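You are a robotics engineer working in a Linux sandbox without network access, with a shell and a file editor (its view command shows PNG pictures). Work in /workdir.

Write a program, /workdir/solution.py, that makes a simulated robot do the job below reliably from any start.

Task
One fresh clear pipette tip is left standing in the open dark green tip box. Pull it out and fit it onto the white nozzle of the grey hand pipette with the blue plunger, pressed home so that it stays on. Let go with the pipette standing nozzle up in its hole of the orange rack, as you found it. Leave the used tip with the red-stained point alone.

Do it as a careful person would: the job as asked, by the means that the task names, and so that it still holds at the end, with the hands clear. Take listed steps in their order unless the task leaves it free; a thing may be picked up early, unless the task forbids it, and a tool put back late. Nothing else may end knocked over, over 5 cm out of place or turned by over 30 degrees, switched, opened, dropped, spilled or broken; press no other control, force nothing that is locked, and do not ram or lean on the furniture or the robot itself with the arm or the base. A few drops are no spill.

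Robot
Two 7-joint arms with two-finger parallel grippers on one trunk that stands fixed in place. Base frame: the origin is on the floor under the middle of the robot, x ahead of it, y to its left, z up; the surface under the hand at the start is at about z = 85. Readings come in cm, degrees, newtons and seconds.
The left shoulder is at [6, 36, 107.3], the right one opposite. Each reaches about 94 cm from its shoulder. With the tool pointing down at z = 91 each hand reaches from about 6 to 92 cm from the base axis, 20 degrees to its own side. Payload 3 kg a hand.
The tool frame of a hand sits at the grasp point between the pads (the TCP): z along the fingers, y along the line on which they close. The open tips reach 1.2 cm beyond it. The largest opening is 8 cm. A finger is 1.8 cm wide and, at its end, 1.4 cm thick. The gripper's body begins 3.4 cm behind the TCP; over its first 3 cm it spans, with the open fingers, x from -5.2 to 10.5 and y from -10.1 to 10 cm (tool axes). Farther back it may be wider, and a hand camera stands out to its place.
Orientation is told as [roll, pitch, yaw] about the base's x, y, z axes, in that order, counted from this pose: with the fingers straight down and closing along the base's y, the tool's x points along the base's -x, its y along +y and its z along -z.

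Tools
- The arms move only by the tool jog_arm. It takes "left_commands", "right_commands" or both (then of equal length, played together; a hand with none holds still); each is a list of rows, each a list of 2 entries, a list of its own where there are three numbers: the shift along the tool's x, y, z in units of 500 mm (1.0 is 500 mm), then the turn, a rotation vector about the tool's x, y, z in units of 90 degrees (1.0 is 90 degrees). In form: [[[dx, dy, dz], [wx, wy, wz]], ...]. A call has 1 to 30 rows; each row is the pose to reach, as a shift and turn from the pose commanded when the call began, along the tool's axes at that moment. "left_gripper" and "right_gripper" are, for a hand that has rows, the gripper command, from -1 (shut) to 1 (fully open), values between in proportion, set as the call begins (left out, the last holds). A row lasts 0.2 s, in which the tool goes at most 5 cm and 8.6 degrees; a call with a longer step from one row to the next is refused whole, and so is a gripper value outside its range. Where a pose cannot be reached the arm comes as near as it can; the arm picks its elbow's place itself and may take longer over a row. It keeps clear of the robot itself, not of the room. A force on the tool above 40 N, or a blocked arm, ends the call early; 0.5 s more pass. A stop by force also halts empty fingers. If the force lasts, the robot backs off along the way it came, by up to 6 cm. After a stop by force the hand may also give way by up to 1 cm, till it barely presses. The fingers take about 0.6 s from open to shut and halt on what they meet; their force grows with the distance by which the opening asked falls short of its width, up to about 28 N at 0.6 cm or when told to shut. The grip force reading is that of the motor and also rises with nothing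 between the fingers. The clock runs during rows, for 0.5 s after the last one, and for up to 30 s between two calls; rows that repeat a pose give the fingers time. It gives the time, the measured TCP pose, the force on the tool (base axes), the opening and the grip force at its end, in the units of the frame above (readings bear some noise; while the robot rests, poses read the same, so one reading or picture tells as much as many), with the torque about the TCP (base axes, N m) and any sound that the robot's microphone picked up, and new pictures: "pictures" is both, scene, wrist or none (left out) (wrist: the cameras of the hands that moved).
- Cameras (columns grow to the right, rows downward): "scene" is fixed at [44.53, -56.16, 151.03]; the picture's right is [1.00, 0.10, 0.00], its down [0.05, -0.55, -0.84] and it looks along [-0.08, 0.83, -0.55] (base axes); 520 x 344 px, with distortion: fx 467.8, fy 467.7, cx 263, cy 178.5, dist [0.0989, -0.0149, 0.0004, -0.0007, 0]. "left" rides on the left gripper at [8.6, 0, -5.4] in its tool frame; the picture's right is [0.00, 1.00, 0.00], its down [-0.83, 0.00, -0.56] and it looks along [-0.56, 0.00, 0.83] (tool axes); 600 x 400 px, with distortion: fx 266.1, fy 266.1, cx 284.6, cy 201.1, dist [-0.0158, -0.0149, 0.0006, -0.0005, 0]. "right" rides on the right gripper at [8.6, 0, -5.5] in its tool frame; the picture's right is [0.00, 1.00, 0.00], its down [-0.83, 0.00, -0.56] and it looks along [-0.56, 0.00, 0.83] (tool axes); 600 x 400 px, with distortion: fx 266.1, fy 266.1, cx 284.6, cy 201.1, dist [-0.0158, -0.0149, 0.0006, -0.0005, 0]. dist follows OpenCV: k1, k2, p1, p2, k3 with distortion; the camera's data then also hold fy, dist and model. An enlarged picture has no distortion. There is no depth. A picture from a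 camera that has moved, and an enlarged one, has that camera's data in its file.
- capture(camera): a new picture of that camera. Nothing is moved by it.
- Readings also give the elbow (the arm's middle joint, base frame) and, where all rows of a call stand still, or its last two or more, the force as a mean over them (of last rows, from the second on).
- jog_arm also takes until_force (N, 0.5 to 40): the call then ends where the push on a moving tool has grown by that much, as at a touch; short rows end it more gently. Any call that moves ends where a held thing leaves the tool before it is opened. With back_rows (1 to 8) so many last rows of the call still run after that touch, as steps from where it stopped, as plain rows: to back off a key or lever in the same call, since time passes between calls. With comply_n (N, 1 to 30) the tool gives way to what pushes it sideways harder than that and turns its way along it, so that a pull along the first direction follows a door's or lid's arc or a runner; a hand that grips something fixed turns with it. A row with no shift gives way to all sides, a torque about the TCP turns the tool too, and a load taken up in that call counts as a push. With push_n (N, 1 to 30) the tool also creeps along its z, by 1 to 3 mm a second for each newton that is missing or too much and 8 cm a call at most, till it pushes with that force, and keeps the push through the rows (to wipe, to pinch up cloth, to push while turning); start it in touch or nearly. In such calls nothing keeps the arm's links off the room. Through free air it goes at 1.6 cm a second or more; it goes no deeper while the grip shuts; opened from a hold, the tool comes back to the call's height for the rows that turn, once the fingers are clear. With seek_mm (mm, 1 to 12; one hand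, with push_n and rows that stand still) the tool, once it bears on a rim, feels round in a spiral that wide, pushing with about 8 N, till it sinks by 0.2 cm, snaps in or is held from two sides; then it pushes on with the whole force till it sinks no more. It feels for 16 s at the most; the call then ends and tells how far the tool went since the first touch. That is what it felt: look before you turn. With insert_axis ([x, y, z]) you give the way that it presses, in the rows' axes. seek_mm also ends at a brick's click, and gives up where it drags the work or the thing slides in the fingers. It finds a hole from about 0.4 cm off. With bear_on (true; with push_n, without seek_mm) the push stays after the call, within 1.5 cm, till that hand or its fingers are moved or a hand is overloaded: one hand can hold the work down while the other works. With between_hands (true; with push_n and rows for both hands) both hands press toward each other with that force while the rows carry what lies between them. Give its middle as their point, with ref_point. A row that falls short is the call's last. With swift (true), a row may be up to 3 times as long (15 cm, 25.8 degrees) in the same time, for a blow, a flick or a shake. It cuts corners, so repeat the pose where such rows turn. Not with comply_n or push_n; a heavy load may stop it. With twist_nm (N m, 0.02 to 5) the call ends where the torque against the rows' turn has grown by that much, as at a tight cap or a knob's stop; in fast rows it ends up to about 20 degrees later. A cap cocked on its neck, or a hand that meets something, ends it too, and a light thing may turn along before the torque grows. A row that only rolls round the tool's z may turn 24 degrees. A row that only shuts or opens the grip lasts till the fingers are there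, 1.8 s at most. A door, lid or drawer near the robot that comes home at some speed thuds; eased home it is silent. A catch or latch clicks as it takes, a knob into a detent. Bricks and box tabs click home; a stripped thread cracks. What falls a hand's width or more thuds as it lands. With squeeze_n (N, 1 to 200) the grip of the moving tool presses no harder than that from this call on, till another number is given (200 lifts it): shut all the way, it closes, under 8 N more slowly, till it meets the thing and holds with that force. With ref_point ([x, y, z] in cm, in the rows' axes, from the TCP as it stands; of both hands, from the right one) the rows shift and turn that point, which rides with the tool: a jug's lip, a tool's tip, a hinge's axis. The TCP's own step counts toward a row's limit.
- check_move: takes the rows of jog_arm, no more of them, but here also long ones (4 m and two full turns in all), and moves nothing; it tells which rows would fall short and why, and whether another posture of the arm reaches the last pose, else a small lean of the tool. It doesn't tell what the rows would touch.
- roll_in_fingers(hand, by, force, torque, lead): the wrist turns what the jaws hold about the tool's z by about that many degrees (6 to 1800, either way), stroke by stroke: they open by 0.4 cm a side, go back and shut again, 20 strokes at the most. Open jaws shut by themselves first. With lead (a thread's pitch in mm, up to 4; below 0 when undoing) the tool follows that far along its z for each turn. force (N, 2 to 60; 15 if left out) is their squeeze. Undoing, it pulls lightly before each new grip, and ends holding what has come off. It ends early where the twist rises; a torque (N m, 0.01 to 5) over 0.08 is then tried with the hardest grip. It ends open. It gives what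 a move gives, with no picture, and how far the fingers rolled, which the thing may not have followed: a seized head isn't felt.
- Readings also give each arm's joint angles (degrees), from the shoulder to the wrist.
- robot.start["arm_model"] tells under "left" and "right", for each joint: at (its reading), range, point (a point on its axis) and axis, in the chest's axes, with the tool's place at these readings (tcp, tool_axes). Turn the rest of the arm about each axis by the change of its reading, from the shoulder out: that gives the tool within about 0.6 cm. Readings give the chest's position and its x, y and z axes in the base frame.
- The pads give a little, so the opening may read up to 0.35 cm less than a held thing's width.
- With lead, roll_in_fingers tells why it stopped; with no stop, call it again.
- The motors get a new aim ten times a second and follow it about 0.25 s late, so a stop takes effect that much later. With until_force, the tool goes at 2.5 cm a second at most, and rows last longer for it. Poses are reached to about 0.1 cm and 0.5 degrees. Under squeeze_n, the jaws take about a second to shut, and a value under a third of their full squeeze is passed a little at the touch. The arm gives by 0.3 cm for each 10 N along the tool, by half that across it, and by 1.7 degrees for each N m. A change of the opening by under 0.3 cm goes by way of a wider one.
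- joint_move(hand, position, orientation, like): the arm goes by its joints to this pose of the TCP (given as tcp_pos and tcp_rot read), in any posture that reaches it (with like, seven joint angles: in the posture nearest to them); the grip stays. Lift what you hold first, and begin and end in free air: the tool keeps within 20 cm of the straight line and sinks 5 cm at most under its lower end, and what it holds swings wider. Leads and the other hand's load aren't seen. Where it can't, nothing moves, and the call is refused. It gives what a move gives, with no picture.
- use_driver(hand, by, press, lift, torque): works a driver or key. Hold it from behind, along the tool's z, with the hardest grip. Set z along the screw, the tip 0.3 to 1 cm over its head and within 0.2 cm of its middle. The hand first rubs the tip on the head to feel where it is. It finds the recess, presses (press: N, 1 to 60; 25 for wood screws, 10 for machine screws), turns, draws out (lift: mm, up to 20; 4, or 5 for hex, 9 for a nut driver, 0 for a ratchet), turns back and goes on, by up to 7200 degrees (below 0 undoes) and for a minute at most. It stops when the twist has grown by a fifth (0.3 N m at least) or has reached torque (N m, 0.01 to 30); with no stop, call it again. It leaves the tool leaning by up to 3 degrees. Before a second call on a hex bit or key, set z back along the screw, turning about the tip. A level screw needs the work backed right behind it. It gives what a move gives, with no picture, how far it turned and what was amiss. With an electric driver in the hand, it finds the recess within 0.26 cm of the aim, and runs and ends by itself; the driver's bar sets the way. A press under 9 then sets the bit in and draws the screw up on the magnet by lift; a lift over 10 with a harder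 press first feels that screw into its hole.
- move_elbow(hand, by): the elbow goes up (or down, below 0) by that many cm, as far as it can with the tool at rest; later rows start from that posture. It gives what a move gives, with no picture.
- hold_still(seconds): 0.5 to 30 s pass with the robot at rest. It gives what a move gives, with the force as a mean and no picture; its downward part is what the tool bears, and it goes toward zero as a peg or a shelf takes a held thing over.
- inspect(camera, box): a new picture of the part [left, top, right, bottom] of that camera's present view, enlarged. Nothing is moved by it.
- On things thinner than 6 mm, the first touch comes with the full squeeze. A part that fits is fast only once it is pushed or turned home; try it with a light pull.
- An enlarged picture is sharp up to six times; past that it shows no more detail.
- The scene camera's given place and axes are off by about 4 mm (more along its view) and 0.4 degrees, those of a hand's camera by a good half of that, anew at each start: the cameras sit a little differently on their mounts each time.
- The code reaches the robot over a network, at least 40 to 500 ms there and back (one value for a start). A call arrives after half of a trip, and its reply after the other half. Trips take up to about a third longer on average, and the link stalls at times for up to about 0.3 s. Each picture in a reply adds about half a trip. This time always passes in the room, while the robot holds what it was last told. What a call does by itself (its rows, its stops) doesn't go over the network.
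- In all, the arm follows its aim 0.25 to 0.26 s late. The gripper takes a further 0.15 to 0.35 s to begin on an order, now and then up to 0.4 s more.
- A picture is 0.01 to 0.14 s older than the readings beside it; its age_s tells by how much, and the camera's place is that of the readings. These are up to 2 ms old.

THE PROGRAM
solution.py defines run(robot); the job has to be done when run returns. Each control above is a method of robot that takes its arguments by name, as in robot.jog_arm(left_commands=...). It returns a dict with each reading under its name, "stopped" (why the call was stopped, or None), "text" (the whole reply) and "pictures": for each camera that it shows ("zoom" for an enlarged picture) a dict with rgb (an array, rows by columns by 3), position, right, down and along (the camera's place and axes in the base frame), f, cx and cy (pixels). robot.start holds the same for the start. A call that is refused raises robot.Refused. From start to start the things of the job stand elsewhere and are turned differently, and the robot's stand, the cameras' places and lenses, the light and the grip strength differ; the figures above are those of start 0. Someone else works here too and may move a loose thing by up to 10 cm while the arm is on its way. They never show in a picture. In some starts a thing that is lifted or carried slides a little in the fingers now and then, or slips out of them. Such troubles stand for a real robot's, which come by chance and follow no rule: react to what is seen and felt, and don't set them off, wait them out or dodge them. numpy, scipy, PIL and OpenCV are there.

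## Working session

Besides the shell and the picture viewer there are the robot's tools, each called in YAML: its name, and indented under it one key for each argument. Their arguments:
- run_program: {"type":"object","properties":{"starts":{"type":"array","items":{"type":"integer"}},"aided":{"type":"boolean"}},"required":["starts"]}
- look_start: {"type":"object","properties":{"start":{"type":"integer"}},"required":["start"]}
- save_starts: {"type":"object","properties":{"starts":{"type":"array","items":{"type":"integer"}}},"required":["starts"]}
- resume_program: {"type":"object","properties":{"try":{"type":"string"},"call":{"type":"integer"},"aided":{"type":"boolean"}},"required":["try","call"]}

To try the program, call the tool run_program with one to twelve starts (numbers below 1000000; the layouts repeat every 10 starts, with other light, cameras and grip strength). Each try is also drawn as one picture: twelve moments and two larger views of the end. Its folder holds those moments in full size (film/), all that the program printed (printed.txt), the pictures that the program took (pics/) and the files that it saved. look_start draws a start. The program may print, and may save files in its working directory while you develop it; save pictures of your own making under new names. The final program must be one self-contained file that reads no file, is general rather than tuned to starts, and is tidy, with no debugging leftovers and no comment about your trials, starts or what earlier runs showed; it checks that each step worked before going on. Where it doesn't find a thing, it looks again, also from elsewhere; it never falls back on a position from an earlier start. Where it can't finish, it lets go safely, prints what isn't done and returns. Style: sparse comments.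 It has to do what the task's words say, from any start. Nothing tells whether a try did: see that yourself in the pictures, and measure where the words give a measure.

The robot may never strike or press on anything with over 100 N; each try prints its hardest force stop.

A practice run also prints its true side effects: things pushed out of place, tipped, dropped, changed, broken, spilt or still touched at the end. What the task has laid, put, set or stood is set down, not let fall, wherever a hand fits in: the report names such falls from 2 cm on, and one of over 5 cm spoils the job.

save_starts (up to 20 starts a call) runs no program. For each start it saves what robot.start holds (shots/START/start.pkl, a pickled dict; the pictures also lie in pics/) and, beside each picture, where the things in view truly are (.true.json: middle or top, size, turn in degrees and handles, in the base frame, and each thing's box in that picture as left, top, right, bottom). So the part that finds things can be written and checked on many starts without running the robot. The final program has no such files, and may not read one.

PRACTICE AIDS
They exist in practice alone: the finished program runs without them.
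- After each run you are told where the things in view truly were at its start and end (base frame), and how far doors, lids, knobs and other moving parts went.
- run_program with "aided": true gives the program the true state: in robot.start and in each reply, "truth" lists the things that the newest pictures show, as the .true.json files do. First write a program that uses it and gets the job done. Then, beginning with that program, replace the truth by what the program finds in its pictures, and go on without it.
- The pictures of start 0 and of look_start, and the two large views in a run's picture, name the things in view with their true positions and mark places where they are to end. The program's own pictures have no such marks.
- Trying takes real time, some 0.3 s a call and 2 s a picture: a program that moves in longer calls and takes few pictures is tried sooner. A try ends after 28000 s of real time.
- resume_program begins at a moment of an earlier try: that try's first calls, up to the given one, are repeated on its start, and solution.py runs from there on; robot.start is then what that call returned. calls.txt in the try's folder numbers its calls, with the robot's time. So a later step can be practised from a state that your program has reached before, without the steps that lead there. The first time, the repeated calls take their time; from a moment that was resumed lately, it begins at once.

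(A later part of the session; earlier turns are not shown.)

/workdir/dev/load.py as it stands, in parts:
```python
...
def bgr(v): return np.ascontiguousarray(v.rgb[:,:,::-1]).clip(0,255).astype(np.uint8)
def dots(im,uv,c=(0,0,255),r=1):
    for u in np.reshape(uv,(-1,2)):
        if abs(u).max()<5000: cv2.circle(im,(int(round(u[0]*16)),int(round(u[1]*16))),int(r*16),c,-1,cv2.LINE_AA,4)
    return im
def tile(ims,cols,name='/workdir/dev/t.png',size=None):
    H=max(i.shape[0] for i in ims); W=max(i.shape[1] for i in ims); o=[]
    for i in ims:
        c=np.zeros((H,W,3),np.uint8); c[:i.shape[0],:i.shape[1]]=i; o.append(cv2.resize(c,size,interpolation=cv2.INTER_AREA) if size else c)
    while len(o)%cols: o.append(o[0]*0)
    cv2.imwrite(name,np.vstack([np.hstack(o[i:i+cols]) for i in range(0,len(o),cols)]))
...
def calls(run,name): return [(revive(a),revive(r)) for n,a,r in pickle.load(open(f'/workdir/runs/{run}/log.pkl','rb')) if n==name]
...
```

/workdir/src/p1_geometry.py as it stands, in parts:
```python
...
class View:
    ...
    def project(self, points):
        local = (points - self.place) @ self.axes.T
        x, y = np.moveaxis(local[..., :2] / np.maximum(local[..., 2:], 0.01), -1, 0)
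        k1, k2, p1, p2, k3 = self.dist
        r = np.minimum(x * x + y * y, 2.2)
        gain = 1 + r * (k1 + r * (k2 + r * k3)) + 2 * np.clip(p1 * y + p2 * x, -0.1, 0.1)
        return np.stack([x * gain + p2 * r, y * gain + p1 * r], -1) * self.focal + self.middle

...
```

```bash
cd /workdir; cat src/p6_job.py; cat dev/build.sh dev/dbg.py dev/load.py dev/x1.py
```

```text
HOLD_DEPTH, HOLD_DIP, LIFT = 10.2, 20, 0.5
Step = namedtuple("Step", "arm poses postures")


def way(place, dip, camera, stops):
    """Poses by azimuth, from a working place outward; a stop is (back, up, added dip)."""
    return lambda azimuth: [Pose(place - back * heading(azimuth) + up * UP, tool_axes(azimuth, dip + more, camera))
                            for back, up, more in stops]


def ring(pose):
    """The pose, and five round it in the plane of the camera's picture."""
    plane = np.array([[0, 1, 0], [0.83, 0, 0.56]]) @ np.swapaxes(pose.axes, -1, -2)
    return [pose] + [Pose(pose.place + radius * heading(angle)[:2] @ plane, pose.axes)
                     for angle, radius in ((0, 6.5), (65, 4.5), (150, 6), (210, 4), (295, 5))]


class Job:
    def __init__(self, robot):
        readings, aims = dict(robot.start), {}
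        self.arms = [Arm(robot, name, readings, aims) for name in ("right", "left")]
        self.room = self.taking = self.fitting = self.holding = None

    def other(self, arm):
        return self.arms[arm is self.arms[0]]

    def travel(self, step):
        self.room.travel(step.arm, step.postures[-1], self.other(step.arm))

    def scan(self, arm, pose):
        views = []
        for stop in reversed(ring(pose)):
            arm.move(stop, step=3.5, rest=2)
            views.append(arm.look())
        cloud = stereo(views)
        for each in self.arms:
            cloud = cloud[norm(flat(cloud[:, :3] - each.shoulder)) > 18]
            for centre, radius in zip(*each.spheres(each.posture)):
                cloud = cloud[norm(cloud[:, :3] - centre) > radius + 3]
        return cloud, views[-1]

    def find_box(self, looks, guesses):
        for guess in guesses:
            for arm, view in looks:
                if view.shows(guess, 15):
                    close = arm.zoom(view, guess - 2 * UP, 20)
                    deck = fit_deck(close, guess)
                    if deck:
                        return deck, lid_sides(close, deck), find_mouth(close, deck)
        return None

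    def survey(self, attempt):
        homes = {}
        for arm in self.arms:
            inward = arm.side * (18, 40, 0)[attempt % 3]
            homes[arm] = Pose(arm.shoulder + 27 * heading(inward / 2) + 24 * UP, tool_axes(inward, 70, -1))
            arm.move(homes[arm])
        scans = {arm: self.scan(arm, homes[arm]) for arm in self.arms}
        cloud = np.vstack([cloud for cloud, _ in scans.values()])
        bench = bench_height(cloud)
        self.room = Room(cloud[:, :3], bench)
        box = self.find_box([(arm, view) for arm, (_, view) in scans.items()], box_guesses(cloud, bench))
        nozzle = pipette_guess(cloud, bench)
        if box is None or nozzle is None:
            raise Trouble("the tip box was not seen" if box is None else "the pipette was not seen")

        middle = flat(box[0].place + nozzle) / 2 + bench * UP
        overlook = way(middle, 84, -1, [(18, 42, 0)])
        cost, step = min((self.best_step(arm, overlook, 10) for arm in self.arms), key=lambda option: option[0])
        if cost < BLOCKED:
            home = step.arm.posture
            self.travel(step)
            near, view = self.scan(step.arm, step.poses[0])
            seen_again = view.shows(cloud[:, :3], 40) & (norm(flat(cloud[:, :3] - middle)) < 35)
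            cloud = np.vstack([near, cloud[~seen_again]])
            box = self.find_box([(step.arm, view)], [box[0].place])
            nozzle = pipette_guess(cloud, bench)
            self.room.travel(step.arm, home, self.other(step.arm))
            if box is None or nozzle is None:
                raise Trouble("the tip box or the pipette is no longer where it was seen")
        self.deck, sides, self.mouth = box
        self.nozzle, self.bench = nozzle, bench
        points = cloud[:, :3]
        known = (abs((points - self.deck.place) @ self.deck.axes) < BOX / 2 + 1)[:, :2].all(1)
        known |= (norm(flat(points - nozzle)) < 2.5) & (points[:, 2] > bench + 6.5)
        self.room = Room(np.vstack([points[~known], box_shape(self.deck, sides), nozzle]), bench)

    def best_step(self, arm, route, margin=0.3):
        costs, postures = self.room.rate(arm, route, self.other(arm), margin)
        return costs.min(), Step(arm, route(AZIMUTHS[costs.argmin()]), postures[costs.argmin()])

    def best_pair(self, arm, dip):
        """Fitting and holding from opposite sides, so that the holding hand is a dark ground for the nozzle."""
        holder = self.other(arm)
        fit = way(self.nozzle, -dip, 1, [(0, -0.5, 0), (2, 0, 0), (0, 2.5, 0), (4, 12, 0)])
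        hold = way(self.nozzle - HOLD_DEPTH * UP, HOLD_DIP, -1, [(0.2, 0, 0), (5, 0, 0), (6, 7, 0)])
        (fit_costs, fits), (hold_costs, holds) = self.room.rate(arm, fit), self.room.rate(holder, hold)
        costs = fit_costs[:, None] + hold_costs + np.square(((AZIMUTHS[:, None] - AZIMUTHS) % 360 - 180) / 8)
        (first, first_radii), (second, second_radii) = arm.spheres(fits[:, 0]), holder.spheres(holds[:, 0])
        for i, j in zip(*np.unravel_index(np.argsort(costs, None)[:200], costs.shape)):
            if (norm(first[i, :, None] - second[j]) - first_radii[:, None] - second_radii).min() > 1:
                return costs[i, j], Step(arm, fit(AZIMUTHS[i]), fits[i]), Step(holder, hold(AZIMUTHS[j]), holds[j])
        return BLOCKED, None, None

    def plan(self):
        if self.mouth is None:
            raise Trouble("no tip was seen in the box")
        for dip in (25, 35, 45):
            options = []
            for arm in self.arms:
                cost, taking = self.best_step(arm, way(self.mouth, dip, -1, [(0, 0, 0), (0, 4, 0), (0, 11, 0), (10, 13, 45 - dip)]))
                if cost < BLOCKED:
                    more, fitting, holding = self.best_pair(arm, dip)
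                    options.append((cost + more, taking, fitting, holding))
            options = sorted((option for option in options if option[0] < BLOCKED), key=lambda option: option[0])
            if options:
                _, self.taking, self.fitting, self.holding = options[0]
                return
        raise Trouble("the arms have no room to take the tip and fit it")

    def take_tip(self):
        arm, poses, postures = self.taking
        self.travel(self.taking)
        view = arm.zoom(arm.look(), self.deck.place, 11)
        deck = fit_deck(view, self.deck.place)
        mouth = find_mouth(view, deck) if deck else None
        if mouth is None or norm(mouth - self.mouth) > 1.2:
            raise Trouble("the tip is no longer where it was seen")
        self.bench = deck.place[2] - BOX[2]
        grasp, _, out, _ = (shifted(pose, mouth - self.mouth) for pose in poses)
        arm.grip(3.5)
        arm.swing(postures[2])
        arm.trail = [out]
        arm.move(shifted(grasp, 2 * UP), step=1.2)
        arm.creep(grasp.place, 2, until_force=8)
        arm.grip(0)
        if abs(arm.opening - 0.85) > 0.25:
            arm.grip(3.5)
            raise Trouble("the fingers did not close on the collar")
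        self.note_tip(arm, mouth - arm.pose.axes[:, 1] * ((mouth - arm.pose.place) @ arm.pose.axes[:, 1]), -UP)
        arm.shift(2 * UP, step=0.5)
        arm.retreat()
        self.check_held(arm)

    def note_tip(self, arm, mouth, axis):
        arm.load = (mouth + np.outer(np.linspace(0, TIP_LENGTH, 6), axis) - arm.pose.place) @ arm.pose.axes

    def tip_line(self, arm):
        points = arm.pose.place + arm.load @ arm.pose.axes.T
        return points[0], unit(points[-1] - points[0])

    def check_held(self, arm):
        if arm.opening < 0.4:
            raise Trouble("the tip slipped out of the fingers")

    def hold_pipette(self):
        arm, (grasp, near, far), _ = self.holding
        self.travel(self.holding)
        arm.trail = [far]
        views = [arm.look()]
        arm.move(near, step=1.2, opening=6, rest=2)
        views.append(arm.look())
        top, quality = fit_pipette(views, self.nozzle)
        if quality < 0.8 or norm(top - self.nozzle) > 1.5:
            raise Trouble("the pipette is no longer where it was seen")
        grasp, near = (shifted(pose, top - self.nozzle) for pose in (grasp, near))
        arm.trail.append(near)
        arm.move(shifted(grasp, 0.3 * (near.place - grasp.place)), step=0.8)
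        arm.creep(grasp.place, 2)
        arm.grip(0)
        if abs(arm.opening - 2) > 0.35:
            arm.grip(6)
            raise Trouble("the fingers did not close on the barrel")
        self.standing = arm.aim
        arm.shift(LIFT * UP, step=0.25)
        self.nozzle = top + LIFT * UP

    def bring_mouth(self, arm, gap, parts):
        arm.creep(arm.pose.place + self.nozzle + gap * UP - self.tip_line(arm)[0], parts, rest=2)

    def press_tip(self):
        arm, (_, back, above, far), _ = self.fitting
        holder = self.holding.arm
        arm.trail = [far]
        arm.move(Pose(self.nozzle + 3 * UP, above.axes), step=1.5)
        for gap, spread in ((1.7, 0.3), (1.1, 0.1)):
            self.bring_mouth(arm, gap, 2)
            mouth, axis = self.tip_line(arm)
            view = arm.look()
            wide = arm.zoom(view, mouth + 4.4 * axis, 11)
            close = arm.zoom(view, (mouth + self.nozzle) / 2 + 0.2 * UP, gap + 2.8)
            self.nozzle, quality = fit_nozzle(close, self.nozzle, spread)
            fit_tip(close, wide, mouth, axis, arm.pose.axes[:, 1], 0.3)
        self.bring_mouth(arm, 0.6, 1)
        self.bring_mouth(arm, 0.2, 1)
        snapped = False
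        for _ in range(20):
            snapped |= "snap" in arm.shift(-0.15 * UP, step=0.08, rest=3)["text"]
            if arm.reading("force")[2] > (9 if snapped else 14):
                break
        for _ in range(20):
            arm.shift(0.12 * UP, step=0.08, rest=3)
            if arm.reading("force")[2] < 1:
                break
        arm.grip(5)
        arm.shift(flat(back.place - above.place), step=0.7)
        holder.move(self.standing, step=0.1)
        holder.grip(6)
        holder.retreat()
        view = arm.zoom(arm.look(), self.nozzle + 3 * UP, 12)
        fit_tip(view, view, self.nozzle - 1.2 * UP, UP, arm.pose.axes[:, 1], 0.3)
        arm.retreat()


def run(robot):
    job = Job(robot)
    job.survey(0)
    job.plan()
    job.take_tip()
    job.travel(job.fitting)
    job.check_held(job.fitting.arm)
    job.hold_pipette()
    job.press_tip()
#!/bin/bash
cd /workdir; cat src/p*.py > solution.py; for f in "$@"; do cat dev/$f >> solution.py; done; python -m py_compile solution.py


import pickle, time, traceback
np.set_printoptions(precision=2, suppress=True, linewidth=200)
LOG = []; OUT = open('notes.txt', 'w')
def azimuth_of(v): return np.degrees(np.arctan2(v[1],v[0]))
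def note(*a):
    print(*a, file=OUT); OUT.flush()
def plain(x):
    if isinstance(x, View): return ('view', dict(rgb=x.rgb.astype(np.uint8), position=x.place, right=x.axes[0], down=x.axes[1], along=x.axes[2], f=x.focal[0], fy=x.focal[1], cx=x.middle[0], cy=x.middle[1], dist=x.dist))
    if isinstance(x, Pose): return ('pose', x.place, x.axes)
    if isinstance(x, (list, tuple)): return [plain(y) for y in x]
    if isinstance(x, (Arm, Room, Job)) or callable(x): return getattr(x, 'name', None)
    if isinstance(x, np.ndarray) and x.size > 1000: return x.astype(np.float32)
    return x
def brief(x):
    if isinstance(x, View): return 'view'
    if isinstance(x, Pose): return f'P{x.place}az{azimuth_of(x.axes[:,2] if abs(x.axes[2,2])<.999 else x.axes[:,0]):.0f}'
    if isinstance(x, (list, tuple)): return '(' + ' '.join(brief(y) for y in x) + ')'
    if isinstance(x, np.ndarray) and x.size > 9: return str(x.shape)
    if isinstance(x, float): return f'{x:.2f}'
    return str(plain(x))
def spy(name, f):
    def g(*a, **k):
        t = time.process_time()
        try: r = f(*a, **k)
        except Exception as e:
            LOG.append((name, plain(a), None)); note('!', name, brief(a), repr(e)); raise
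        LOG.append((name, plain(a), plain(r))); note('*', name, brief(a), '->', brief(r), f'{time.process_time()-t:.1f}s'); return r
    return g
for n in list(globals()):
    if n.startswith(('fit_', 'find_')) or n in ('stereo', 'camera_correction', 'lid_sides', 'bench_height', 'box_guesses', 'pipette_guess'): globals()[n] = spy(n, globals()[n])
for n in ('__init__', 'travel'): setattr(Room, n, spy('room' + n, getattr(Room, n)))
class Proxy:
    def __init__(s, r): s.r = r; s.start = r.start; s.Refused = r.Refused; s.n = 0
    def __getattr__(s, name):
        def g(**k):
            r = getattr(s.r, name)(**k); s.n += 1
            h = k.get('hand') or ('left' if 'left_commands' in k else 'right')
            if name in ('capture', 'inspect'):
                t = [(x['name'][:5], x.get('centre'), x.get('tilt')) for x in r.get('truth', []) if x['name'] in ('fresh pipette tip', 'hand pipette')]
                if t and name == 'capture': note('   truth', t)
            else:
                note(s.n, r['t'], name[:5], h, r[h + '_tcp_pos'], 'F', r[h + '_force'], 'w', r[h + '_gripper_width'], np.round(r[h + '_joint angles']).astype(int).tolist(), ('off %.0f' % abs(np.subtract(k['like'], r[h + '_joint angles'])).max()) if 'like' in k else '', r['stopped'] or '', *[l for l in r['text'].split('\n') if 'heard' in l])
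            return r
        return g
plain_run = run
def run(robot):
    try: plain_run(Proxy(robot))
    except Exception: print(traceback.format_exc()[-200:]); note(traceback.format_exc())
    finally: pickle.dump(LOG, open('log.pkl', 'wb'))
import glob,pickle,time,sys
exec(''.join(open(f).read() for f in sorted(glob.glob('/workdir/src/p*.py'))))
def rpy2R(r): return Rotation.from_euler('xyz',r,degrees=True).as_matrix()@FINGERS_DOWN
def oldlog(run):
    return {n:(p,r,t) for n,p,r,t in pickle.load(open(f'/workdir/runs/{run}/log.pkl','rb'))}
def lay(s):
    if s%10 not in (2,5,8): return np.eye(3),np.zeros(3)
    return Rotation.from_euler('z',-45,degrees=True).as_matrix(),np.array([35.4,7.06,0])
def bench(s,X): M,o=lay(s); return (X-o)@M
def world(s,X): M,o=lay(s); return np.array(X,float)@M.T+o
def bgr(v): return np.ascontiguousarray(v.rgb[:,:,::-1]).clip(0,255).astype(np.uint8)
def dots(im,uv,c=(0,0,255),r=1):
    for u in np.reshape(uv,(-1,2)):
        if abs(u).max()<5000: cv2.circle(im,(int(round(u[0]*16)),int(round(u[1]*16))),int(r*16),c,-1,cv2.LINE_AA,4)
    return im
def tile(ims,cols,name='/workdir/dev/t.png',size=None):
    H=max(i.shape[0] for i in ims); W=max(i.shape[1] for i in ims); o=[]
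    for i in ims:
        c=np.zeros((H,W,3),np.uint8); c[:i.shape[0],:i.shape[1]]=i; o.append(cv2.resize(c,size,interpolation=cv2.INTER_AREA) if size else c)
    while len(o)%cols: o.append(o[0]*0)
    cv2.imwrite(name,np.vstack([np.hstack(o[i:i+cols]) for i in range(0,len(o),cols)]))
np.set_printoptions(precision=2,suppress=True,linewidth=180)
def revive(x):
    if isinstance(x,tuple) and x[0]=='view': return View(x[1])
    if isinstance(x,tuple) and x[0]=='pose': return Pose(x[1],x[2])
    if isinstance(x,list): return [revive(y) for y in x]
    return x
def calls(run,name): return [(revive(a),revive(r)) for n,a,r in pickle.load(open(f'/workdir/runs/{run}/log.pkl','rb')) if n==name]
def topdown(s,X,z0=82,span=30):
    B=bench(s,X[:,:3]); B=B[np.argsort(B[:,2])]
    im=np.zeros((400,600,3),np.uint8); col=cv2.applyColorMap(((B[:,2]-z0)/span*255).clip(0,255).astype(np.uint8)[:,None],cv2.COLORMAP_JET)[:,0]; col[B[:,2]>110]=255
    u=((B[:,1]+75)*4).astype(int); v=((B[:,0]-0)*4).astype(int); k=(u>=0)&(u<600)&(v>=0)&(v<400); im[v[k],u[k]]=col[k]; return im
OB={'post':([47.3,24.2,85],[50.3,30,200]),'red':([68,1.2,85],[80.2,11.6,90]),'prong':([69.2,10.4,85],[70.7,11.6,95.4]),'prong2':([69.2,1.2,85],[80,4.2,95.4]),'vial':([65.5,-28,85],[74.7,-9.2,97.3]),
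'lid':([69.3,21.7,90],[77,34.6,96]),'lid2':([70.4,21.7,90],[77,34.6,99]),'lid3':([71.6,21.7,90],[77,34.6,102]),'pip':([45,-2.6,85],[47,-.6,97.3]),'noz':([45.6,-2,85],[46.4,-1.2,105.9]),'rack':([42.4,-21,85],[49.6,1,90.5]),'table':([28,-200,0],[200,200,85]),'bottle':([68,-45,85],[85,-29,100])}
def trueclear(s,arm,q,skip=(),n=3):
    C,r=arm.spheres(np.array(q,float),False); C=bench(s,C); res=[]
    for k,(lo,hi) in OB.items():
        if k not in skip: res.append((round(float((norm(np.maximum(0,np.maximum(np.array(lo)-C,C-np.array(hi))))-r).min()),1),k))
    return sorted(res)[:n]
def arms(s):
    st=pickle.load(open(f'/workdir/shots/{s%20}/start.pkl','rb')); return [Arm(None,h,st,{}) for h in('right','left')]
def run(robot):
    st=dict(robot.start); st.setdefault('arm_model',{'right':{'point':[[6,-36,0]]},'left':{'point':[[6,36,0]]}})
    global camera_correction
    camera_correction=lambda *a:np.zeros(3)
    st['pictures']={'right':robot.capture(camera='right')['pictures']['right']}
    a=Arm(robot,'right',st); goal=np.array([-14.97,11.16,27.13,127.17,94.38,113.82,47.58]); q0=a.posture; Q=lambda k:q0+(goal-q0)*k
    o=''
    def test(tag,frm,to):
        nonlocal o
        while abs(a.posture-frm).max()>6: a.swing(a.posture+(frm-a.posture)*min(1,15/abs(a.posture-frm).max()))
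        try: a.swing(to); o+=f'{tag}:{abs(a.posture-to).max():.0f} '
        except Trouble as t: o+=f'{tag}:REF '
    try:
        for k in(.92,.94,.96,.98,.99,1,1.01,1.03,1.06,1.1,1.15,1.2): test(k,Q(.25),Q(k))
        for j in range(7):
            for d in(-5,5): test((j,d),Q(.25),goal+d*np.eye(7)[j])
        test('rev',Q(1),Q(.2)); test('far',Q(1.7),Q(1))
    finally: print(o)
```

```bash
cd /workdir; ls runs/018_start6; cut -c1-230 runs/018_start6/notes.txt | sed -n '25,200p'
```

```text
calls.txt
film
film.png
log.pkl
notes.txt
pics
printed.txt
solution.py
   truth [('hand ', [46.0, -1.6, 96.7], 0)]
23 30.2 jog_a left [34.63, 38.03, 131.3] F [-1.0, 0.6, -0.8] w 7.98 [23, -60, -15, 134, -11, 86, -6]  
   truth [('hand ', [46.0, -1.6, 96.7], 0)]
25 32.2 jog_a left [32.67, 31.53, 131.45] F [-0.7, -0.6, -1.1] w 7.98 [23, -61, -7, 135, -6, 86, 0]  
   truth [('hand ', [46.0, -1.6, 96.7], 0)]
* stereo ((view view view view view view)) -> (46561, 6) 3.4s
* bench_height ((104178, 6)) -> 85.10 0.0s
* room__init__ (None (104178, 3) 85.10) -> None 0.5s
* box_guesses ((104178, 6) 85.10) -> ([60.44 30.27 94.1 ] [ 91.43 -11.25  94.1 ] [  96.61 -107.79   94.1 ]) 0.0s
* fit_deck (view [60.44 30.27 94.1 ]) -> P[64.96 28.14 94.01]az90 0.0s
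* lid_sides (view P[64.96 28.14 94.01]az90) -> (-1.00) 0.0s
* find_mouth (view P[64.96 28.14 94.01]az90) -> [62.57 22.93 95.61] 0.0s
* pipette_guess ((104178, 6) 85.10) -> [ 45.9   -1.43 106.  ] 0.0s
28 41.1 joint right [42.05, -24.44, 135.55] F [-0.6, -0.9, 0.1] w 8.01 [15, -36, 4, 114, -3, 88, -26] off 0 
29 42.9 joint right [53.48, -12.46, 134.86] F [0.7, -0.3, -0.2] w 8.01 [13, -7, 13, 87, -2, 91, -51] off 1 
30 44.5 joint right [60.96, -3.72, 127.1] F [0.7, 0.1, -1.1] w 8.01 [10, 18, 25, 67, -2, 95, -75] off 1 
* roomtravel (None right [  8.73  18.73  26.23  66.34  -2.39  95.11 -74.62] left) -> None 0.5s
31 46.0 jog_a right [57.68, -1.1, 130.0] F [0.1, 1.1, -0.2] w 8.01 [12, 17, 26, 64, -2, 98, -71]  
   truth [('hand ', [46.0, -1.6, 96.7], 0), ('fresh', [62.2, 23.0, 91.2], 180)]
33 48.0 jog_a right [63.73, -1.28, 128.29] F [-0.1, 0.4, -0.2] w 8.01 [17, 33, 24, 42, -8, 105, -73]  
   truth [('hand ', [46.0, -1.6, 96.7], 0), ('fresh', [62.2, 23.0, 91.2], 180)]
35 50.0 jog_a right [66.81, -4.52, 124.91] F [0.3, -0.9, -0.3] w 8.01 [12, 32, 24, 50, -6, 99, -77]  
   truth [('hand ', [46.0, -1.6, 96.7], 0)]
37 52.2 jog_a right [60.21, -7.21, 124.54] F [-0.6, -0.5, 0.0] w 8.01 [4, 11, 25, 80, 1, 89, -79]  
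   truth [('hand ', [46.0, -1.6, 96.7], 0)]
39 54.0 jog_a right [54.76, -5.73, 127.47] F [0.1, 0.0, -0.1] w 8.01 [5, 4, 26, 85, 4, 90, -77]  
   truth [('hand ', [46.0, -1.6, 96.7], 0)]
41 56.0 jog_a right [61.17, -3.83, 127.32] F [0.4, 0.0, 0.5] w 8.01 [9, 19, 26, 65, -3, 96, -75]  
   truth [('hand ', [46.0, -1.6, 96.7], 0)]
* stereo ((view view view view view view)) -> (40120, 6) 3.3s
* fit_deck (view [64.96 28.14 94.01]) -> P[64.67 28.46 94.16]az90 0.0s
* lid_sides (view P[64.67 28.46 94.16]az90) -> (1 -1) 0.0s
* find_mouth (view P[64.67 28.46 94.16]az90) -> [62.28 23.24 95.76] 0.0s
* pipette_guess ((112369, 6) 85.10) -> [ 45.98  -1.51 106.  ] 0.0s
44 62.6 joint right [52.02, -12.26, 133.76] F [-0.7, 0.1, 0.4] w 8.01 [11, -8, 16, 89, -2, 92, -52] off 1 
45 64.3 joint right [42.29, -24.13, 135.59] F [-0.3, -0.3, -0.2] w 8.01 [14, -35, 4, 114, -3, 87, -25] off 0 
46 66.0 joint right [32.89, -31.64, 131.49] F [0.0, -0.7, -0.3] w 8.01 [18, -60, -5, 135, -3, 85, -4] off 0 
* roomtravel (None right [ 18.2 -60.2  -5.2 135.3  -3.3  84.7  -3.6] left) -> None 0.5s
* room__init__ (None (113379, 3) 85.10) -> None 0.5s
47 81.1 joint right [44.24, -19.62, 133.47] F [0.1, 0.0, -0.7] w 8.01 [19, -37, 1, 122, 8, 71, -25] off 0 
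48 83.0 joint right [55.38, 0.85, 124.31] F [-0.2, -0.4, 0.3] w 8.01 [19, -4, 12, 106, 25, 56, -56] off 2 
49 84.8 joint right [62.56, 13.21, 108.8] F [-0.7, -0.3, 0.3] w 8.01 [16, 27, 24, 92, 39, 44, -81] off 0 
* roomtravel (None right [ 15.82  26.83  23.8   91.73  39.44  43.66 -81.54] left) -> None 0.6s
   truth [('hand ', [46.0, -1.6, 96.7], 0), ('fresh', [62.2, 23.0, 91.2], 180)]
* fit_deck (view [64.67 28.46 94.16]) -> P[64.54 28.4  94.19]az90 0.0s
* find_mouth (view P[64.54 28.4  94.19]az90) -> [62.14 23.19 95.79] 0.0s
52 88.5 jog_a right [62.61, 13.29, 108.75] F [0.0, 0.2, 1.3] w 3.48 [16, 27, 24, 92, 39, 44, -81]  
53 89.7 joint right [62.26, 18.92, 107.81] F [-1.1, -0.3, -0.3] w 3.48 [15, 34, 30, 87, 48, 38, -90] off 0 
54 90.9 joint right [62.31, 23.23, 106.78] F [0.9, 0.4, 1.6] w 3.48 [15, 42, 37, 82, 56, 33, -98] off 1 
55 93.5 jog_a right [62.15, 23.3, 97.77] F [-0.1, 0.4, 0.5] w 3.48 [14, 50, 39, 82, 59, 29, -108]  
56 95.2 jog_a right [62.23, 23.07, 96.79] F [0.3, 0.2, -0.3] w 3.48 [14, 51, 39, 82, 59, 28, -109]  
57 97.2 jog_a right [61.99, 23.16, 95.8] F [0.8, 0.1, 0.3] w 3.48 [14, 52, 39, 82, 60, 28, -111]  
58 99.4 jog_a right [61.99, 23.16, 95.81] F [0.5, 0.2, -0.1] w 0.89 [14, 52, 39, 82, 60, 28, -111]  
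59 101.1 jog_a right [61.95, 23.22, 97.75] F [-0.1, 1.0, 0.9] w 0.89 [14, 50, 39, 83, 59, 28, -108]  
60 103.7 jog_a right [62.03, 23.34, 106.67] F [-0.3, -0.4, 0.1] w 0.89 [14, 42, 38, 82, 56, 32, -98]  
61 105.9 joint right [70.12, 10.67, 124.91] F [1.1, -0.3, -1.3] w 0.89 [3, 27, 36, 81, 58, 38, -81] off 3 
62 107.6 joint right [72.65, 0.34, 128.32] F [-0.3, 0.3, -0.2] w 0.89 [-6, 21, 33, 84, 65, 49, -55] off 1 
63 109.3 joint right [73.39, -9.98, 132.59] F [0.0, -0.1, -0.2] w 0.89 [-15, 15, 29, 86, 72, 60, -28] off 3 
64 110.4 joint right [70.52, -8.08, 128.96] F [0.2, 0.0, -0.5] w 0.78 [-16, 15, 30, 91, 74, 67, -19] off 1 
65 111.6 joint right [67.28, -6.62, 125.76] F [0.1, 0.7, 0.3] w 0.79 [-16, 14, 30, 96, 77, 73, -9] off 2 
66 112.8 joint right [63.91, -5.47, 123.2] F [0.0, 0.1, 0.8] w 0.79 [-17, 14, 31, 101, 80, 80, 0] off 2 
67 114.0 joint right [60.45, -4.66, 121.22] F [0.0, 0.3, -0.1] w 0.79 [-18, 14, 32, 106, 82, 86, 10] off 3 
68 115.1 joint right [57.04, -4.23, 119.8] F [0.1, 0.7, 0.4] w 0.79 [-15, 13, 28, 111, 86, 94, 20] off 1 
69 116.3 joint right [53.73, -4.17, 118.73] F [0.7, -0.3, 0.4] w 0.79 [-16, 13, 28, 116, 89, 100, 29] off 0 
70 117.5 joint right [50.6, -4.5, 118.2] F [0.1, 0.8, 0.1] w 0.79 [-16, 12, 29, 122, 92, 106, 38] off 1 
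71 118.7 joint right [47.81, -5.09, 118.01] F [0.0, -0.4, 0.1] w 0.79 [-17, 12, 30, 126, 94, 113, 48] off 2 
* roomtravel (None right [-15.32  11.54  27.83 126.52  94.53 113.37  47.91] left) -> None 0.9s
72 121.5 joint left [29.78, 12.31, 139.08] F [-0.4, -0.2, 0.3] w 7.98 [28, -57, 3, 133, 30, 66, -38] off 1 
73 123.3 joint left [24.35, 0.52, 146.71] F [0.3, -0.3, 0.5] w 7.98 [32, -54, 13, 132, 66, 47, -77] off 1 
74 125.0 joint left [31.6, -0.5, 140.32] F [0.0, -0.2, 0.5] w 7.98 [28, -47, 13, 138, 93, 43, -104] off 1 
75 126.6 joint left [39.01, 1.46, 132.19] F [0.5, 0.6, 0.4] w 7.98 [22, -42, 15, 144, 120, 41, -129] off 1 
76 127.7 joint left [40.55, 1.43, 128.72] F [0.4, 0.2, 0.3] w 7.98 [21, -38, 16, 146, 121, 41, -131] off 2 
77 128.7 joint left [41.71, 1.37, 125.17] F [0.6, -0.5, 0.0] w 7.98 [22, -35, 15, 147, 123, 41, -133] off 1 
78 129.7 joint left [42.7, 1.55, 121.54] F [-0.6, 0.3, -0.4] w 7.98 [23, -32, 14, 148, 124, 40, -135] off 1 
79 130.8 joint left [43.38, 1.84, 117.76] F [0.3, -0.3, 0.6] w 7.98 [22, -28, 15, 149, 126, 40, -137] off 3 
80 131.8 joint left [43.76, 2.15, 113.98] F [0.1, 0.0, -0.7] w 7.98 [24, -25, 13, 150, 127, 39, -139] off 1 
81 133.0 joint left [43.87, 2.63, 110.2] F [0.0, 0.1, -0.3] w 7.98 [26, -21, 10, 151, 128, 38, -142] off 0 
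82 134.0 joint left [43.76, 3.15, 106.47] F [-1.0, 0.2, 0.0] w 7.98 [25, -18, 11, 152, 131, 38, -144] off 1 
83 135.2 joint left [43.36, 3.91, 102.81] F [-0.6, -0.2, -0.1] w 7.98 [24, -15, 12, 153, 132, 38, -146] off 2 
* roomtravel (None left [  26.79  -14.56    9.52  152.73  131.71   37.54 -146.17] right) -> None 0.9s
   truth [('hand ', [46.0, -1.6, 96.7], 0), ('fresh', [47.7, -5.1, 122.6], 2)]
85 137.9 jog_a left [43.8, 2.96, 95.85] F [1.0, -1.0, -0.4] w 5.99 [23, -2, 12, 151, 139, 44, -158]  
   truth [('hand ', [46.0, -1.6, 96.7], 0), ('fresh', [47.7, -5.1, 122.6], 2)]
* fit_pipette ((view view) [ 45.98  -1.51 106.  ]) -> ([ 46.06  -1.68 105.91] 1.8665402) 0.3s
87 140.6 jog_a left [45.32, -0.15, 95.76] F [-0.6, -0.3, 0.1] w 5.99 [24, 2, 14, 146, 142, 42, -160]  
88 142.1 jog_a left [45.62, -0.89, 95.73] F [-0.8, 0.2, 0.8] w 5.99 [24, 3, 14, 144, 142, 42, -160]  
89 143.7 jog_a left [46.03, -1.55, 95.72] F [0.0, 0.2, -0.4] w 5.99 [25, 4, 14, 143, 142, 41, -160]  
90 145.8 jog_a left [46.03, -1.54, 95.72] F [0.3, -0.2, 0.4] w 2.03 [25, 4, 14, 143, 142, 41, -160]  
91 147.2 jog_a left [46.02, -1.53, 96.11] F [0.0, -0.1, -1.4] w 2.03 [25, 4, 14, 143, 142, 41, -160]  
92 149.6 jog_a right [46.26, -1.67, 109.45] F [-0.2, 0.1, 0.1] w 0.79 [-11, 22, 28, 126, 90, 108, 37]  
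93 151.3 jog_a right [46.01, -1.76, 108.8] F [1.1, -0.2, 0.8] w 0.79 [-11, 22, 28, 127, 90, 108, 36]  
94 153.3 jog_a right [46.0, -1.67, 107.97] F [0.0, 0.1, 0.2] w 0.79 [-10, 24, 28, 126, 89, 107, 36]  
   truth [('hand ', [46.1, -1.6, 97.1], 0), ('fresh', [46.1, -1.8, 112.5], 4)]
* fit_nozzle (view [ 46.06  -1.68 106.41] 0.30) -> ([ 45.92  -1.54 106.34] 2.9534626) 0.3s
* fit_tip (view view [ 45.99  -1.65 107.99] [0. 0. 1.] [ 0.9   0.44 -0.  ] 0.30) -> ([ 45.82  -1.6  108.2 ] [ 0.02 -0.04  1.  ] 1.80) 0.4s
98 156.7 jog_a right [46.09, -1.51, 107.67] F [0.2, 0.5, 0.2] w 0.79 [-10, 24, 28, 126, 89, 107, 35]  
99 158.3 jog_a right [45.86, -1.58, 107.49] F [0.9, 0.2, -0.3] w 0.79 [-10, 24, 28, 126, 89, 107, 35]  
   truth [('hand ', [46.1, -1.6, 97.1], 0), ('fresh', [45.9, -1.7, 112.0], 4)]
* fit_nozzle (view [ 45.92  -1.54 106.34] 0.10) -> ([ 45.92  -1.52 106.3 ] 2.7242217) 0.2s
* fit_tip (view view [ 45.85  -1.56 107.51] [0. 0. 1.] [ 0.9   0.44 -0.  ] 0.30) -> ([ 45.68  -1.47 107.6 ] [ 0.01 -0.02  1.  ] 1.65) 0.4s
103 161.8 jog_a right [45.86, -1.5, 107.13] F [0.7, -0.9, 8.6] w 0.79 [-10, 25, 27, 126, 89, 107, 34]  
104 163.6 jog_a right [45.87, -1.56, 106.91] F [0.3, -1.3, 19.0] w 0.79 [-10, 25, 27, 126, 89, 107, 34]  
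105 165.3 jog_a right [45.98, -1.52, 106.86] F [-0.2, -2.5, 22.4] w 0.78 [-10, 26, 27, 126, 88, 107, 34]  
106 167.1 jog_a right [45.98, -1.52, 106.87] F [-1.2, -2.0, 21.6] w 0.78 [-10, 26, 27, 126, 88, 107, 34]  
107 168.9 jog_a right [45.95, -1.52, 106.94] F [-0.3, -1.5, 18.7] w 0.78 [-10, 25, 27, 126, 89, 107, 34]  
108 170.6 jog_a right [45.94, -1.53, 106.98] F [-0.8, -0.4, 16.2] w 0.78 [-10, 25, 27, 126, 89, 107, 34]  
109 172.4 jog_a right [45.94, -1.53, 106.99] F [-1.0, -1.1, 15.1] w 0.78 [-10, 25, 27, 126, 89, 107, 34]  
110 174.2 jog_a right [45.96, -1.52, 107.08] F [-0.1, -1.0, 12.8] w 0.78 [-10, 25, 27, 126, 89, 107, 34]  
111 175.9 jog_a right [45.96, -1.54, 107.11] F [-0.9, -0.4, 10.4] w 0.79 [-10, 25, 27, 126, 89, 107, 34]  
112 177.7 jog_a right [45.88, -1.54, 107.19] F [0.9, -0.4, 6.4] w 0.79 [-10, 25, 27, 126, 89, 107, 34]  
113 179.4 jog_a right [45.95, -1.55, 107.22] F [-1.2, -1.2, 4.8] w 0.79 [-10, 25, 27, 126, 89, 107, 35]  
114 181.1 jog_a right [45.94, -1.6, 107.23] F [-0.2, -0.4, 3.1] w 0.79 [-10, 25, 27, 126, 89, 107, 35]  
115 182.9 jog_a right [45.92, -1.57, 107.26] F [-0.9, 1.6, 2.2] w 0.79 [-10, 25, 28, 126, 89, 107, 35]  
116 184.7 jog_a right [45.86, -1.7, 107.37] F [0.2, 0.6, -0.3] w 0.79 [-10, 24, 27, 127, 89, 107, 35]  
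117 186.7 jog_a right [45.86, -1.7, 107.37] F [0.5, -0.1, 0.4] w 5.05 [-10, 24, 27, 127, 89, 107, 35]  
118 188.3 jog_a right [46.79, -3.47, 107.51] F [-0.1, 0.4, -0.1] w 5.05 [-12, 24, 26, 126, 87, 109, 36]   heard: thud
119 190.2 jog_a left [45.95, -1.52, 95.7] F [0.2, 1.1, 1.7] w 2.03 [25, 4, 14, 143, 143, 41, -160]  
120 192.2 jog_a left [45.95, -1.53, 95.7] F [0.8, 0.6, 0.1] w 6.03 [25, 4, 14, 143, 143, 41, -160]  
121 194.2 jog_a left [43.91, 2.8, 95.62] F [-0.1, -0.4, -0.2] w 6.03 [23, -2, 12, 151, 139, 45, -159]  
122 196.3 jog_a left [43.39, 3.93, 102.61] F [-0.3, 0.3, 0.8] w 6.03 [24, -14, 12, 153, 132, 38, -146]  
   truth [('hand ', [46.0, -1.6, 96.7], 0), ('fresh', [51.4, -11.3, 85.3], 93)]
* fit_tip (view view [ 45.92  -1.52 105.1 ] [0. 0. 1.] [ 0.9   0.44 -0.  ] 0.30) -> ([ 45.42  -0.67 104.72] [-0.03  0.06  1.  ] 0.88) 0.4s
125 200.3 jog_a right [47.71, -5.14, 118.15] F [0.2, 0.2, -0.3] w 5.05 [-15, 11, 28, 127, 95, 113, 48]  
```

```bash
cd /workdir; for s in 1 6 7 8 9 10 12 13; do echo == $s; grep -E "camera_corr" runs/018_start$s/notes.txt | cut -c1-150; grep -B1 -A1 -E "fit_nozzle" runs/018_start$s/notes.txt | cut -c1-200|grep -v '^--'; done
cat > dev/t_a.py <<'E'
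exec(open('/workdir/dev/load.py').read())
ims=[]
for s in (6,7,8,10):
    (a,r)=calls(f'018_start{s}','fit_tip')[1]
    (an,rn)=calls(f'018_start{s}','fit_nozzle')[1]
    v=a[0]; im=bgr(v); print(im.shape)
    dots(im,v.project(a[2]),(0,255,0),3); dots(im,v.project(r[0]),(0,0,255),3); dots(im,v.project(rn[0]),(255,0,0),3)
    ims.append(im)
tile(ims,2)
E
python dev/t_a.py
```

```text
== 1
* camera_correction (view P[ 60.13 -18.93 128.38]az180 7.99) -> [-0.08  0.03  0.05] 0.1s
* camera_correction (view P[ 37.06  17.69 129.09]az180 7.99) -> [-0.32  0.09  0.33] 0.1s
   truth [('hand ', [46.1, -1.5, 97.4], 0), ('fresh', [46.2, -1.7, 112.3], 1)]
* fit_nozzle (view [ 46.03  -1.45 106.2 ] 0.30) -> ([ 45.81  -1.45 106.51] 2.7164426) 0.3s
* fit_tip (view view [ 46.08  -1.38 107.92] [0. 0. 1.] [0.9  0.44 0.  ] 0.30) -> ([ 46.06  -1.64 107.98] [-0.01  0.    1.  ] 1.80) 0.4s
   truth [('hand ', [46.1, -1.6, 97.4], 1), ('fresh', [45.8, -1.7, 112.0], 1)]
* fit_nozzle (view [ 45.81  -1.45 106.51] 0.10) -> ([ 45.84  -1.48 106.5 ] 2.581275) 0.2s
* fit_tip (view view [ 45.76  -1.46 107.54] [0. 0. 1.] [0.9  0.44 0.  ] 0.30) -> ([ 45.74  -1.62 107.55] [-0.01 -0.01  1.  ] 1.89) 0.4s
== 6
* camera_correction (view P[ 51.18 -14.32 126.59]az180 8.01) -> [-0.55 -0.15  0.01] 0.1s
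* camera_correction (view P[ 37.28  17.24 122.87]az180 7.98) -> [ 0.14 -0.25  0.04] 0.1s
   truth [('hand ', [46.1, -1.6, 97.1], 0), ('fresh', [46.1, -1.8, 112.5], 4)]
* fit_nozzle (view [ 46.06  -1.68 106.41] 0.30) -> ([ 45.92  -1.54 106.34] 2.9534626) 0.3s
* fit_tip (view view [ 45.99  -1.65 107.99] [0. 0. 1.] [ 0.9   0.44 -0.  ] 0.30) -> ([ 45.82  -1.6  108.2 ] [ 0.02 -0.04  1.  ] 1.80) 0.4s
   truth [('hand ', [46.1, -1.6, 97.1], 0), ('fresh', [45.9, -1.7, 112.0], 4)]
* fit_nozzle (view [ 45.92  -1.54 106.34] 0.10) -> ([ 45.92  -1.52 106.3 ] 2.7242217) 0.2s
* fit_tip (view view [ 45.85  -1.56 107.51] [0. 0. 1.] [ 0.9   0.44 -0.  ] 0.30) -> ([ 45.68  -1.47 107.6 ] [ 0.01 -0.02  1.  ] 1.65) 0.4s
== 7
* camera_correction (view P[ 57.28 -13.52 126.98]az180 8.02) -> [-0.06 -0.07  0.1 ] 0.1s
* camera_correction (view P[ 37.18  17.41 124.44]az180 8.01) -> [0.01 0.14 0.02] 0.1s
   truth [('hand ', [46.1, -1.5, 97.1], 0), ('fresh', [46.3, -1.7, 112.3], 2)]
* fit_nozzle (view [ 46.08  -1.54 106.22] 0.30) -> ([ 46.09  -1.54 106.51] 2.5600233) 0.3s
* fit_tip (view view [ 46.09  -1.52 107.95] [ 0. -0.  1.] [ 0.9   0.44 -0.  ] 0.30) -> ([ 46.06  -1.74 108.09] [ 0.02 -0.    1.  ] 1.55) 0.4s
   truth [('hand ', [46.1, -1.5, 97.1], 0), ('fresh', [46.3, -1.7, 112.1], 1)]
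* fit_nozzle (view [ 46.09  -1.54 106.51] 0.10) -> ([ 46.04  -1.51 106.45] 2.5554442) 0.2s
* fit_tip (view view [ 46.08  -1.51 107.66] [ 0. -0.  1.] [ 0.9   0.44 -0.  ] 0.30) -> ([ 46.03  -1.72 107.76] [ 0.03 -0.01  1.  ] 1.58) 0.4s
== 8
* camera_correction (view P[ 43.7  -33.41 125.13]az180 8.01) -> [-0.32 -0.15  0.69] 0.1s
* camera_correction (view P[ 48.51   0.94 130.09]az180 7.98) -> [-0.02  0.28 -0.04] 0.1s
   truth [('hand ', [66.9, -26.6, 97.3], 0), ('fresh', [66.9, -26.8, 112.3], 1)]
* fit_nozzle (view [ 66.9  -26.56 106.27] 0.30) -> ([ 66.83 -26.37 106.63] 2.670369) 0.3s
* fit_tip (view view [ 66.88 -26.6  108.08] [ 0. -0.  1.] [ 0.95 -0.31 -0.  ] 0.30) -> ([ 66.75 -26.53 108.03] [ 0.   -0.04  1.  ] 1.68) 0.4s
   truth [('hand ', [66.9, -26.6, 97.3], 0), ('fresh', [66.9, -26.7, 112.0], 1)]
* fit_nozzle (view [ 66.83 -26.37 106.63] 0.10) -> ([ 66.85 -26.39 106.6 ] 2.6938953) 0.2s
* fit_tip (view view [ 66.89 -26.46 107.73] [ 0. -0.  1.] [ 0.95 -0.31 -0.  ] 0.30) -> ([ 66.73 -26.49 107.69] [0.02 0.02 1.  ] 1.76) 0.4s
== 9
* camera_correction (view P[ 48.81 -16.83 122.66]az180 7.97) -> [-0.22  0.04  0.18] 0.1s
* camera_correction (view P[ 41.09  25.78 129.87]az180 8.00) -> [ 0.12 -0.05 -0.07] 0.1s
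   truth [('hand ', [46.0, -1.7, 97.2], 0), ('fresh', [45.8, -1.6, 112.3], 0)]
* fit_nozzle (view [ 45.91  -1.59 106.34] 0.30) -> ([ 46.1   -1.75 106.51] 2.8474302) 0.2s
* fit_tip (view view [ 45.85  -1.64 108.  ] [-0.  0.  1.] [0.9  0.44 0.  ] 0.30) -> ([ 46.01  -1.73 108.14] [ 0. -0.  1.] 1.90) 0.4s
   truth [('hand ', [46.0, -1.7, 97.2], 0), ('fresh', [46.0, -1.7, 111.9], 0)]
* fit_nozzle (view [ 46.1   -1.75 106.51] 0.10) -> ([ 46.09  -1.7  106.48] 2.8065064) 0.2s
* fit_tip (view view [ 46.03  -1.81 107.63] [-0.  0.  1.] [0.9  0.44 0.  ] 0.30) -> ([ 46.25  -1.96 107.8 ] [-0.01  0.01  1.  ] 1.84) 0.4s
== 10
* camera_correction (view P[ 52.5  -16.27 122.85]az180 8.02) -> [ 0.26 -0.06 -0.18] 0.1s
* camera_correction (view P[ 37.32  17.1  121.24]az180 8.01) -> [-0.16 -0.13  0.04] 0.1s
   truth [('hand ', [46.1, -1.6, 97.3], 0), ('fresh', [46.1, -1.6, 112.4], 2)]
* fit_nozzle (view [ 45.99  -1.57 106.27] 0.30) -> ([ 46.17  -1.66 106.72] 2.575193) 0.3s
* fit_tip (view view [ 45.92  -1.48 108.04] [-0.01  0.    1.  ] [0.9  0.44 0.  ] 0.30) -> ([ 45.98  -1.53 108.25] [ 0.05 -0.07  1.  ] 1.66) 0.4s
   truth [('hand ', [46.1, -1.6, 97.3], 0), ('fresh', [46.3, -1.8, 112.2], 2)]
* fit_nozzle (view [ 46.17  -1.66 106.72] 0.10) -> ([ 46.19  -1.66 106.7 ] 2.5378222) 0.3s
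* fit_tip (view view [ 46.15  -1.65 107.8 ] [-0.01  0.    1.  ] [0.9  0.44 0.  ] 0.30) -> ([ 46.26  -1.78 108.04] [ 0.02 -0.    1.  ] 1.63) 0.4s
== 12
* camera_correction (view P[ 41.72 -34.81 124.29]az180 8.00) -> [-0.18 -0.17 -0.  ] 0.1s
* camera_correction (view P[ 57.52   1.84 120.62]az180 8.01) -> [ 0.07  0.04 -0.03] 0.1s
   truth [('hand ', [66.8, -26.6, 97.3], 0), ('fresh', [66.8, -26.6, 112.4], 0)]
* fit_nozzle (view [ 66.85 -26.5  106.25] 0.30) -> ([ 66.69 -26.55 106.47] 2.6029813) 0.2s
* fit_tip (view view [ 66.86 -26.47 107.93] [-0.  0.  1.] [ 0.97 -0.24  0.  ] 0.30) -> ([ 66.66 -26.67 108.06] [-0.    0.02  1.  ] 1.56) 0.4s
   truth [('hand ', [66.8, -26.6, 97.3], 0), ('fresh', [66.6, -26.7, 112.1], 0)]
* fit_nozzle (view [ 66.69 -26.55 106.47] 0.10) -> ([ 66.68 -26.56 106.44] 2.5458019) 0.2s
* fit_tip (view view [ 66.7  -26.61 107.62] [-0.  0.  1.] [ 0.97 -0.24  0.  ] 0.30) -> ([ 66.54 -26.67 107.77] [-0.01 -0.03  1.  ] 1.73) 0.4s
== 13
* camera_correction (view P[ 49.69 -19.29 120.89]az180 8.01) -> [ 0.52 -0.19 -0.25] 0.1s
* camera_correction (view P[ 41.35  25.36 128.82]az180 8.00) -> [ 0.27 -0.06  0.11] 0.1s
   truth [('hand ', [46.0, -1.6, 97.3], 0), ('fresh', [46.1, -1.8, 112.3], 3)]
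* fit_nozzle (view [ 46.01  -1.57 106.27] 0.30) -> ([ 46.01  -1.7  106.7 ] 2.5749478) 0.2s
* fit_tip (view view [ 45.97  -1.54 108.01] [0. 0. 1.] [ 0.9   0.44 -0.  ] 0.30) -> ([ 46.09  -1.68 108.07] [ 0. -0.  1.] 1.68) 0.5s
   truth [('hand ', [45.9, -1.6, 97.3], 0), ('fresh', [46.2, -2.0, 112.1], 3)]
* fit_nozzle (view [ 46.01  -1.7  106.7 ] 0.10) -> ([ 46.03  -1.73 106.68] 2.576446) 0.3s
* fit_tip (view view [ 46.09  -1.74 107.82] [0. 0. 1.] [ 0.9   0.44 -0.  ] 0.30) -> ([ 46.24  -1.96 107.9 ] [-0.  0.  1.] 1.67) 0.4s
(396, 600, 3)
(396, 600, 3)
(396, 600, 3)
(396, 600, 3)
```

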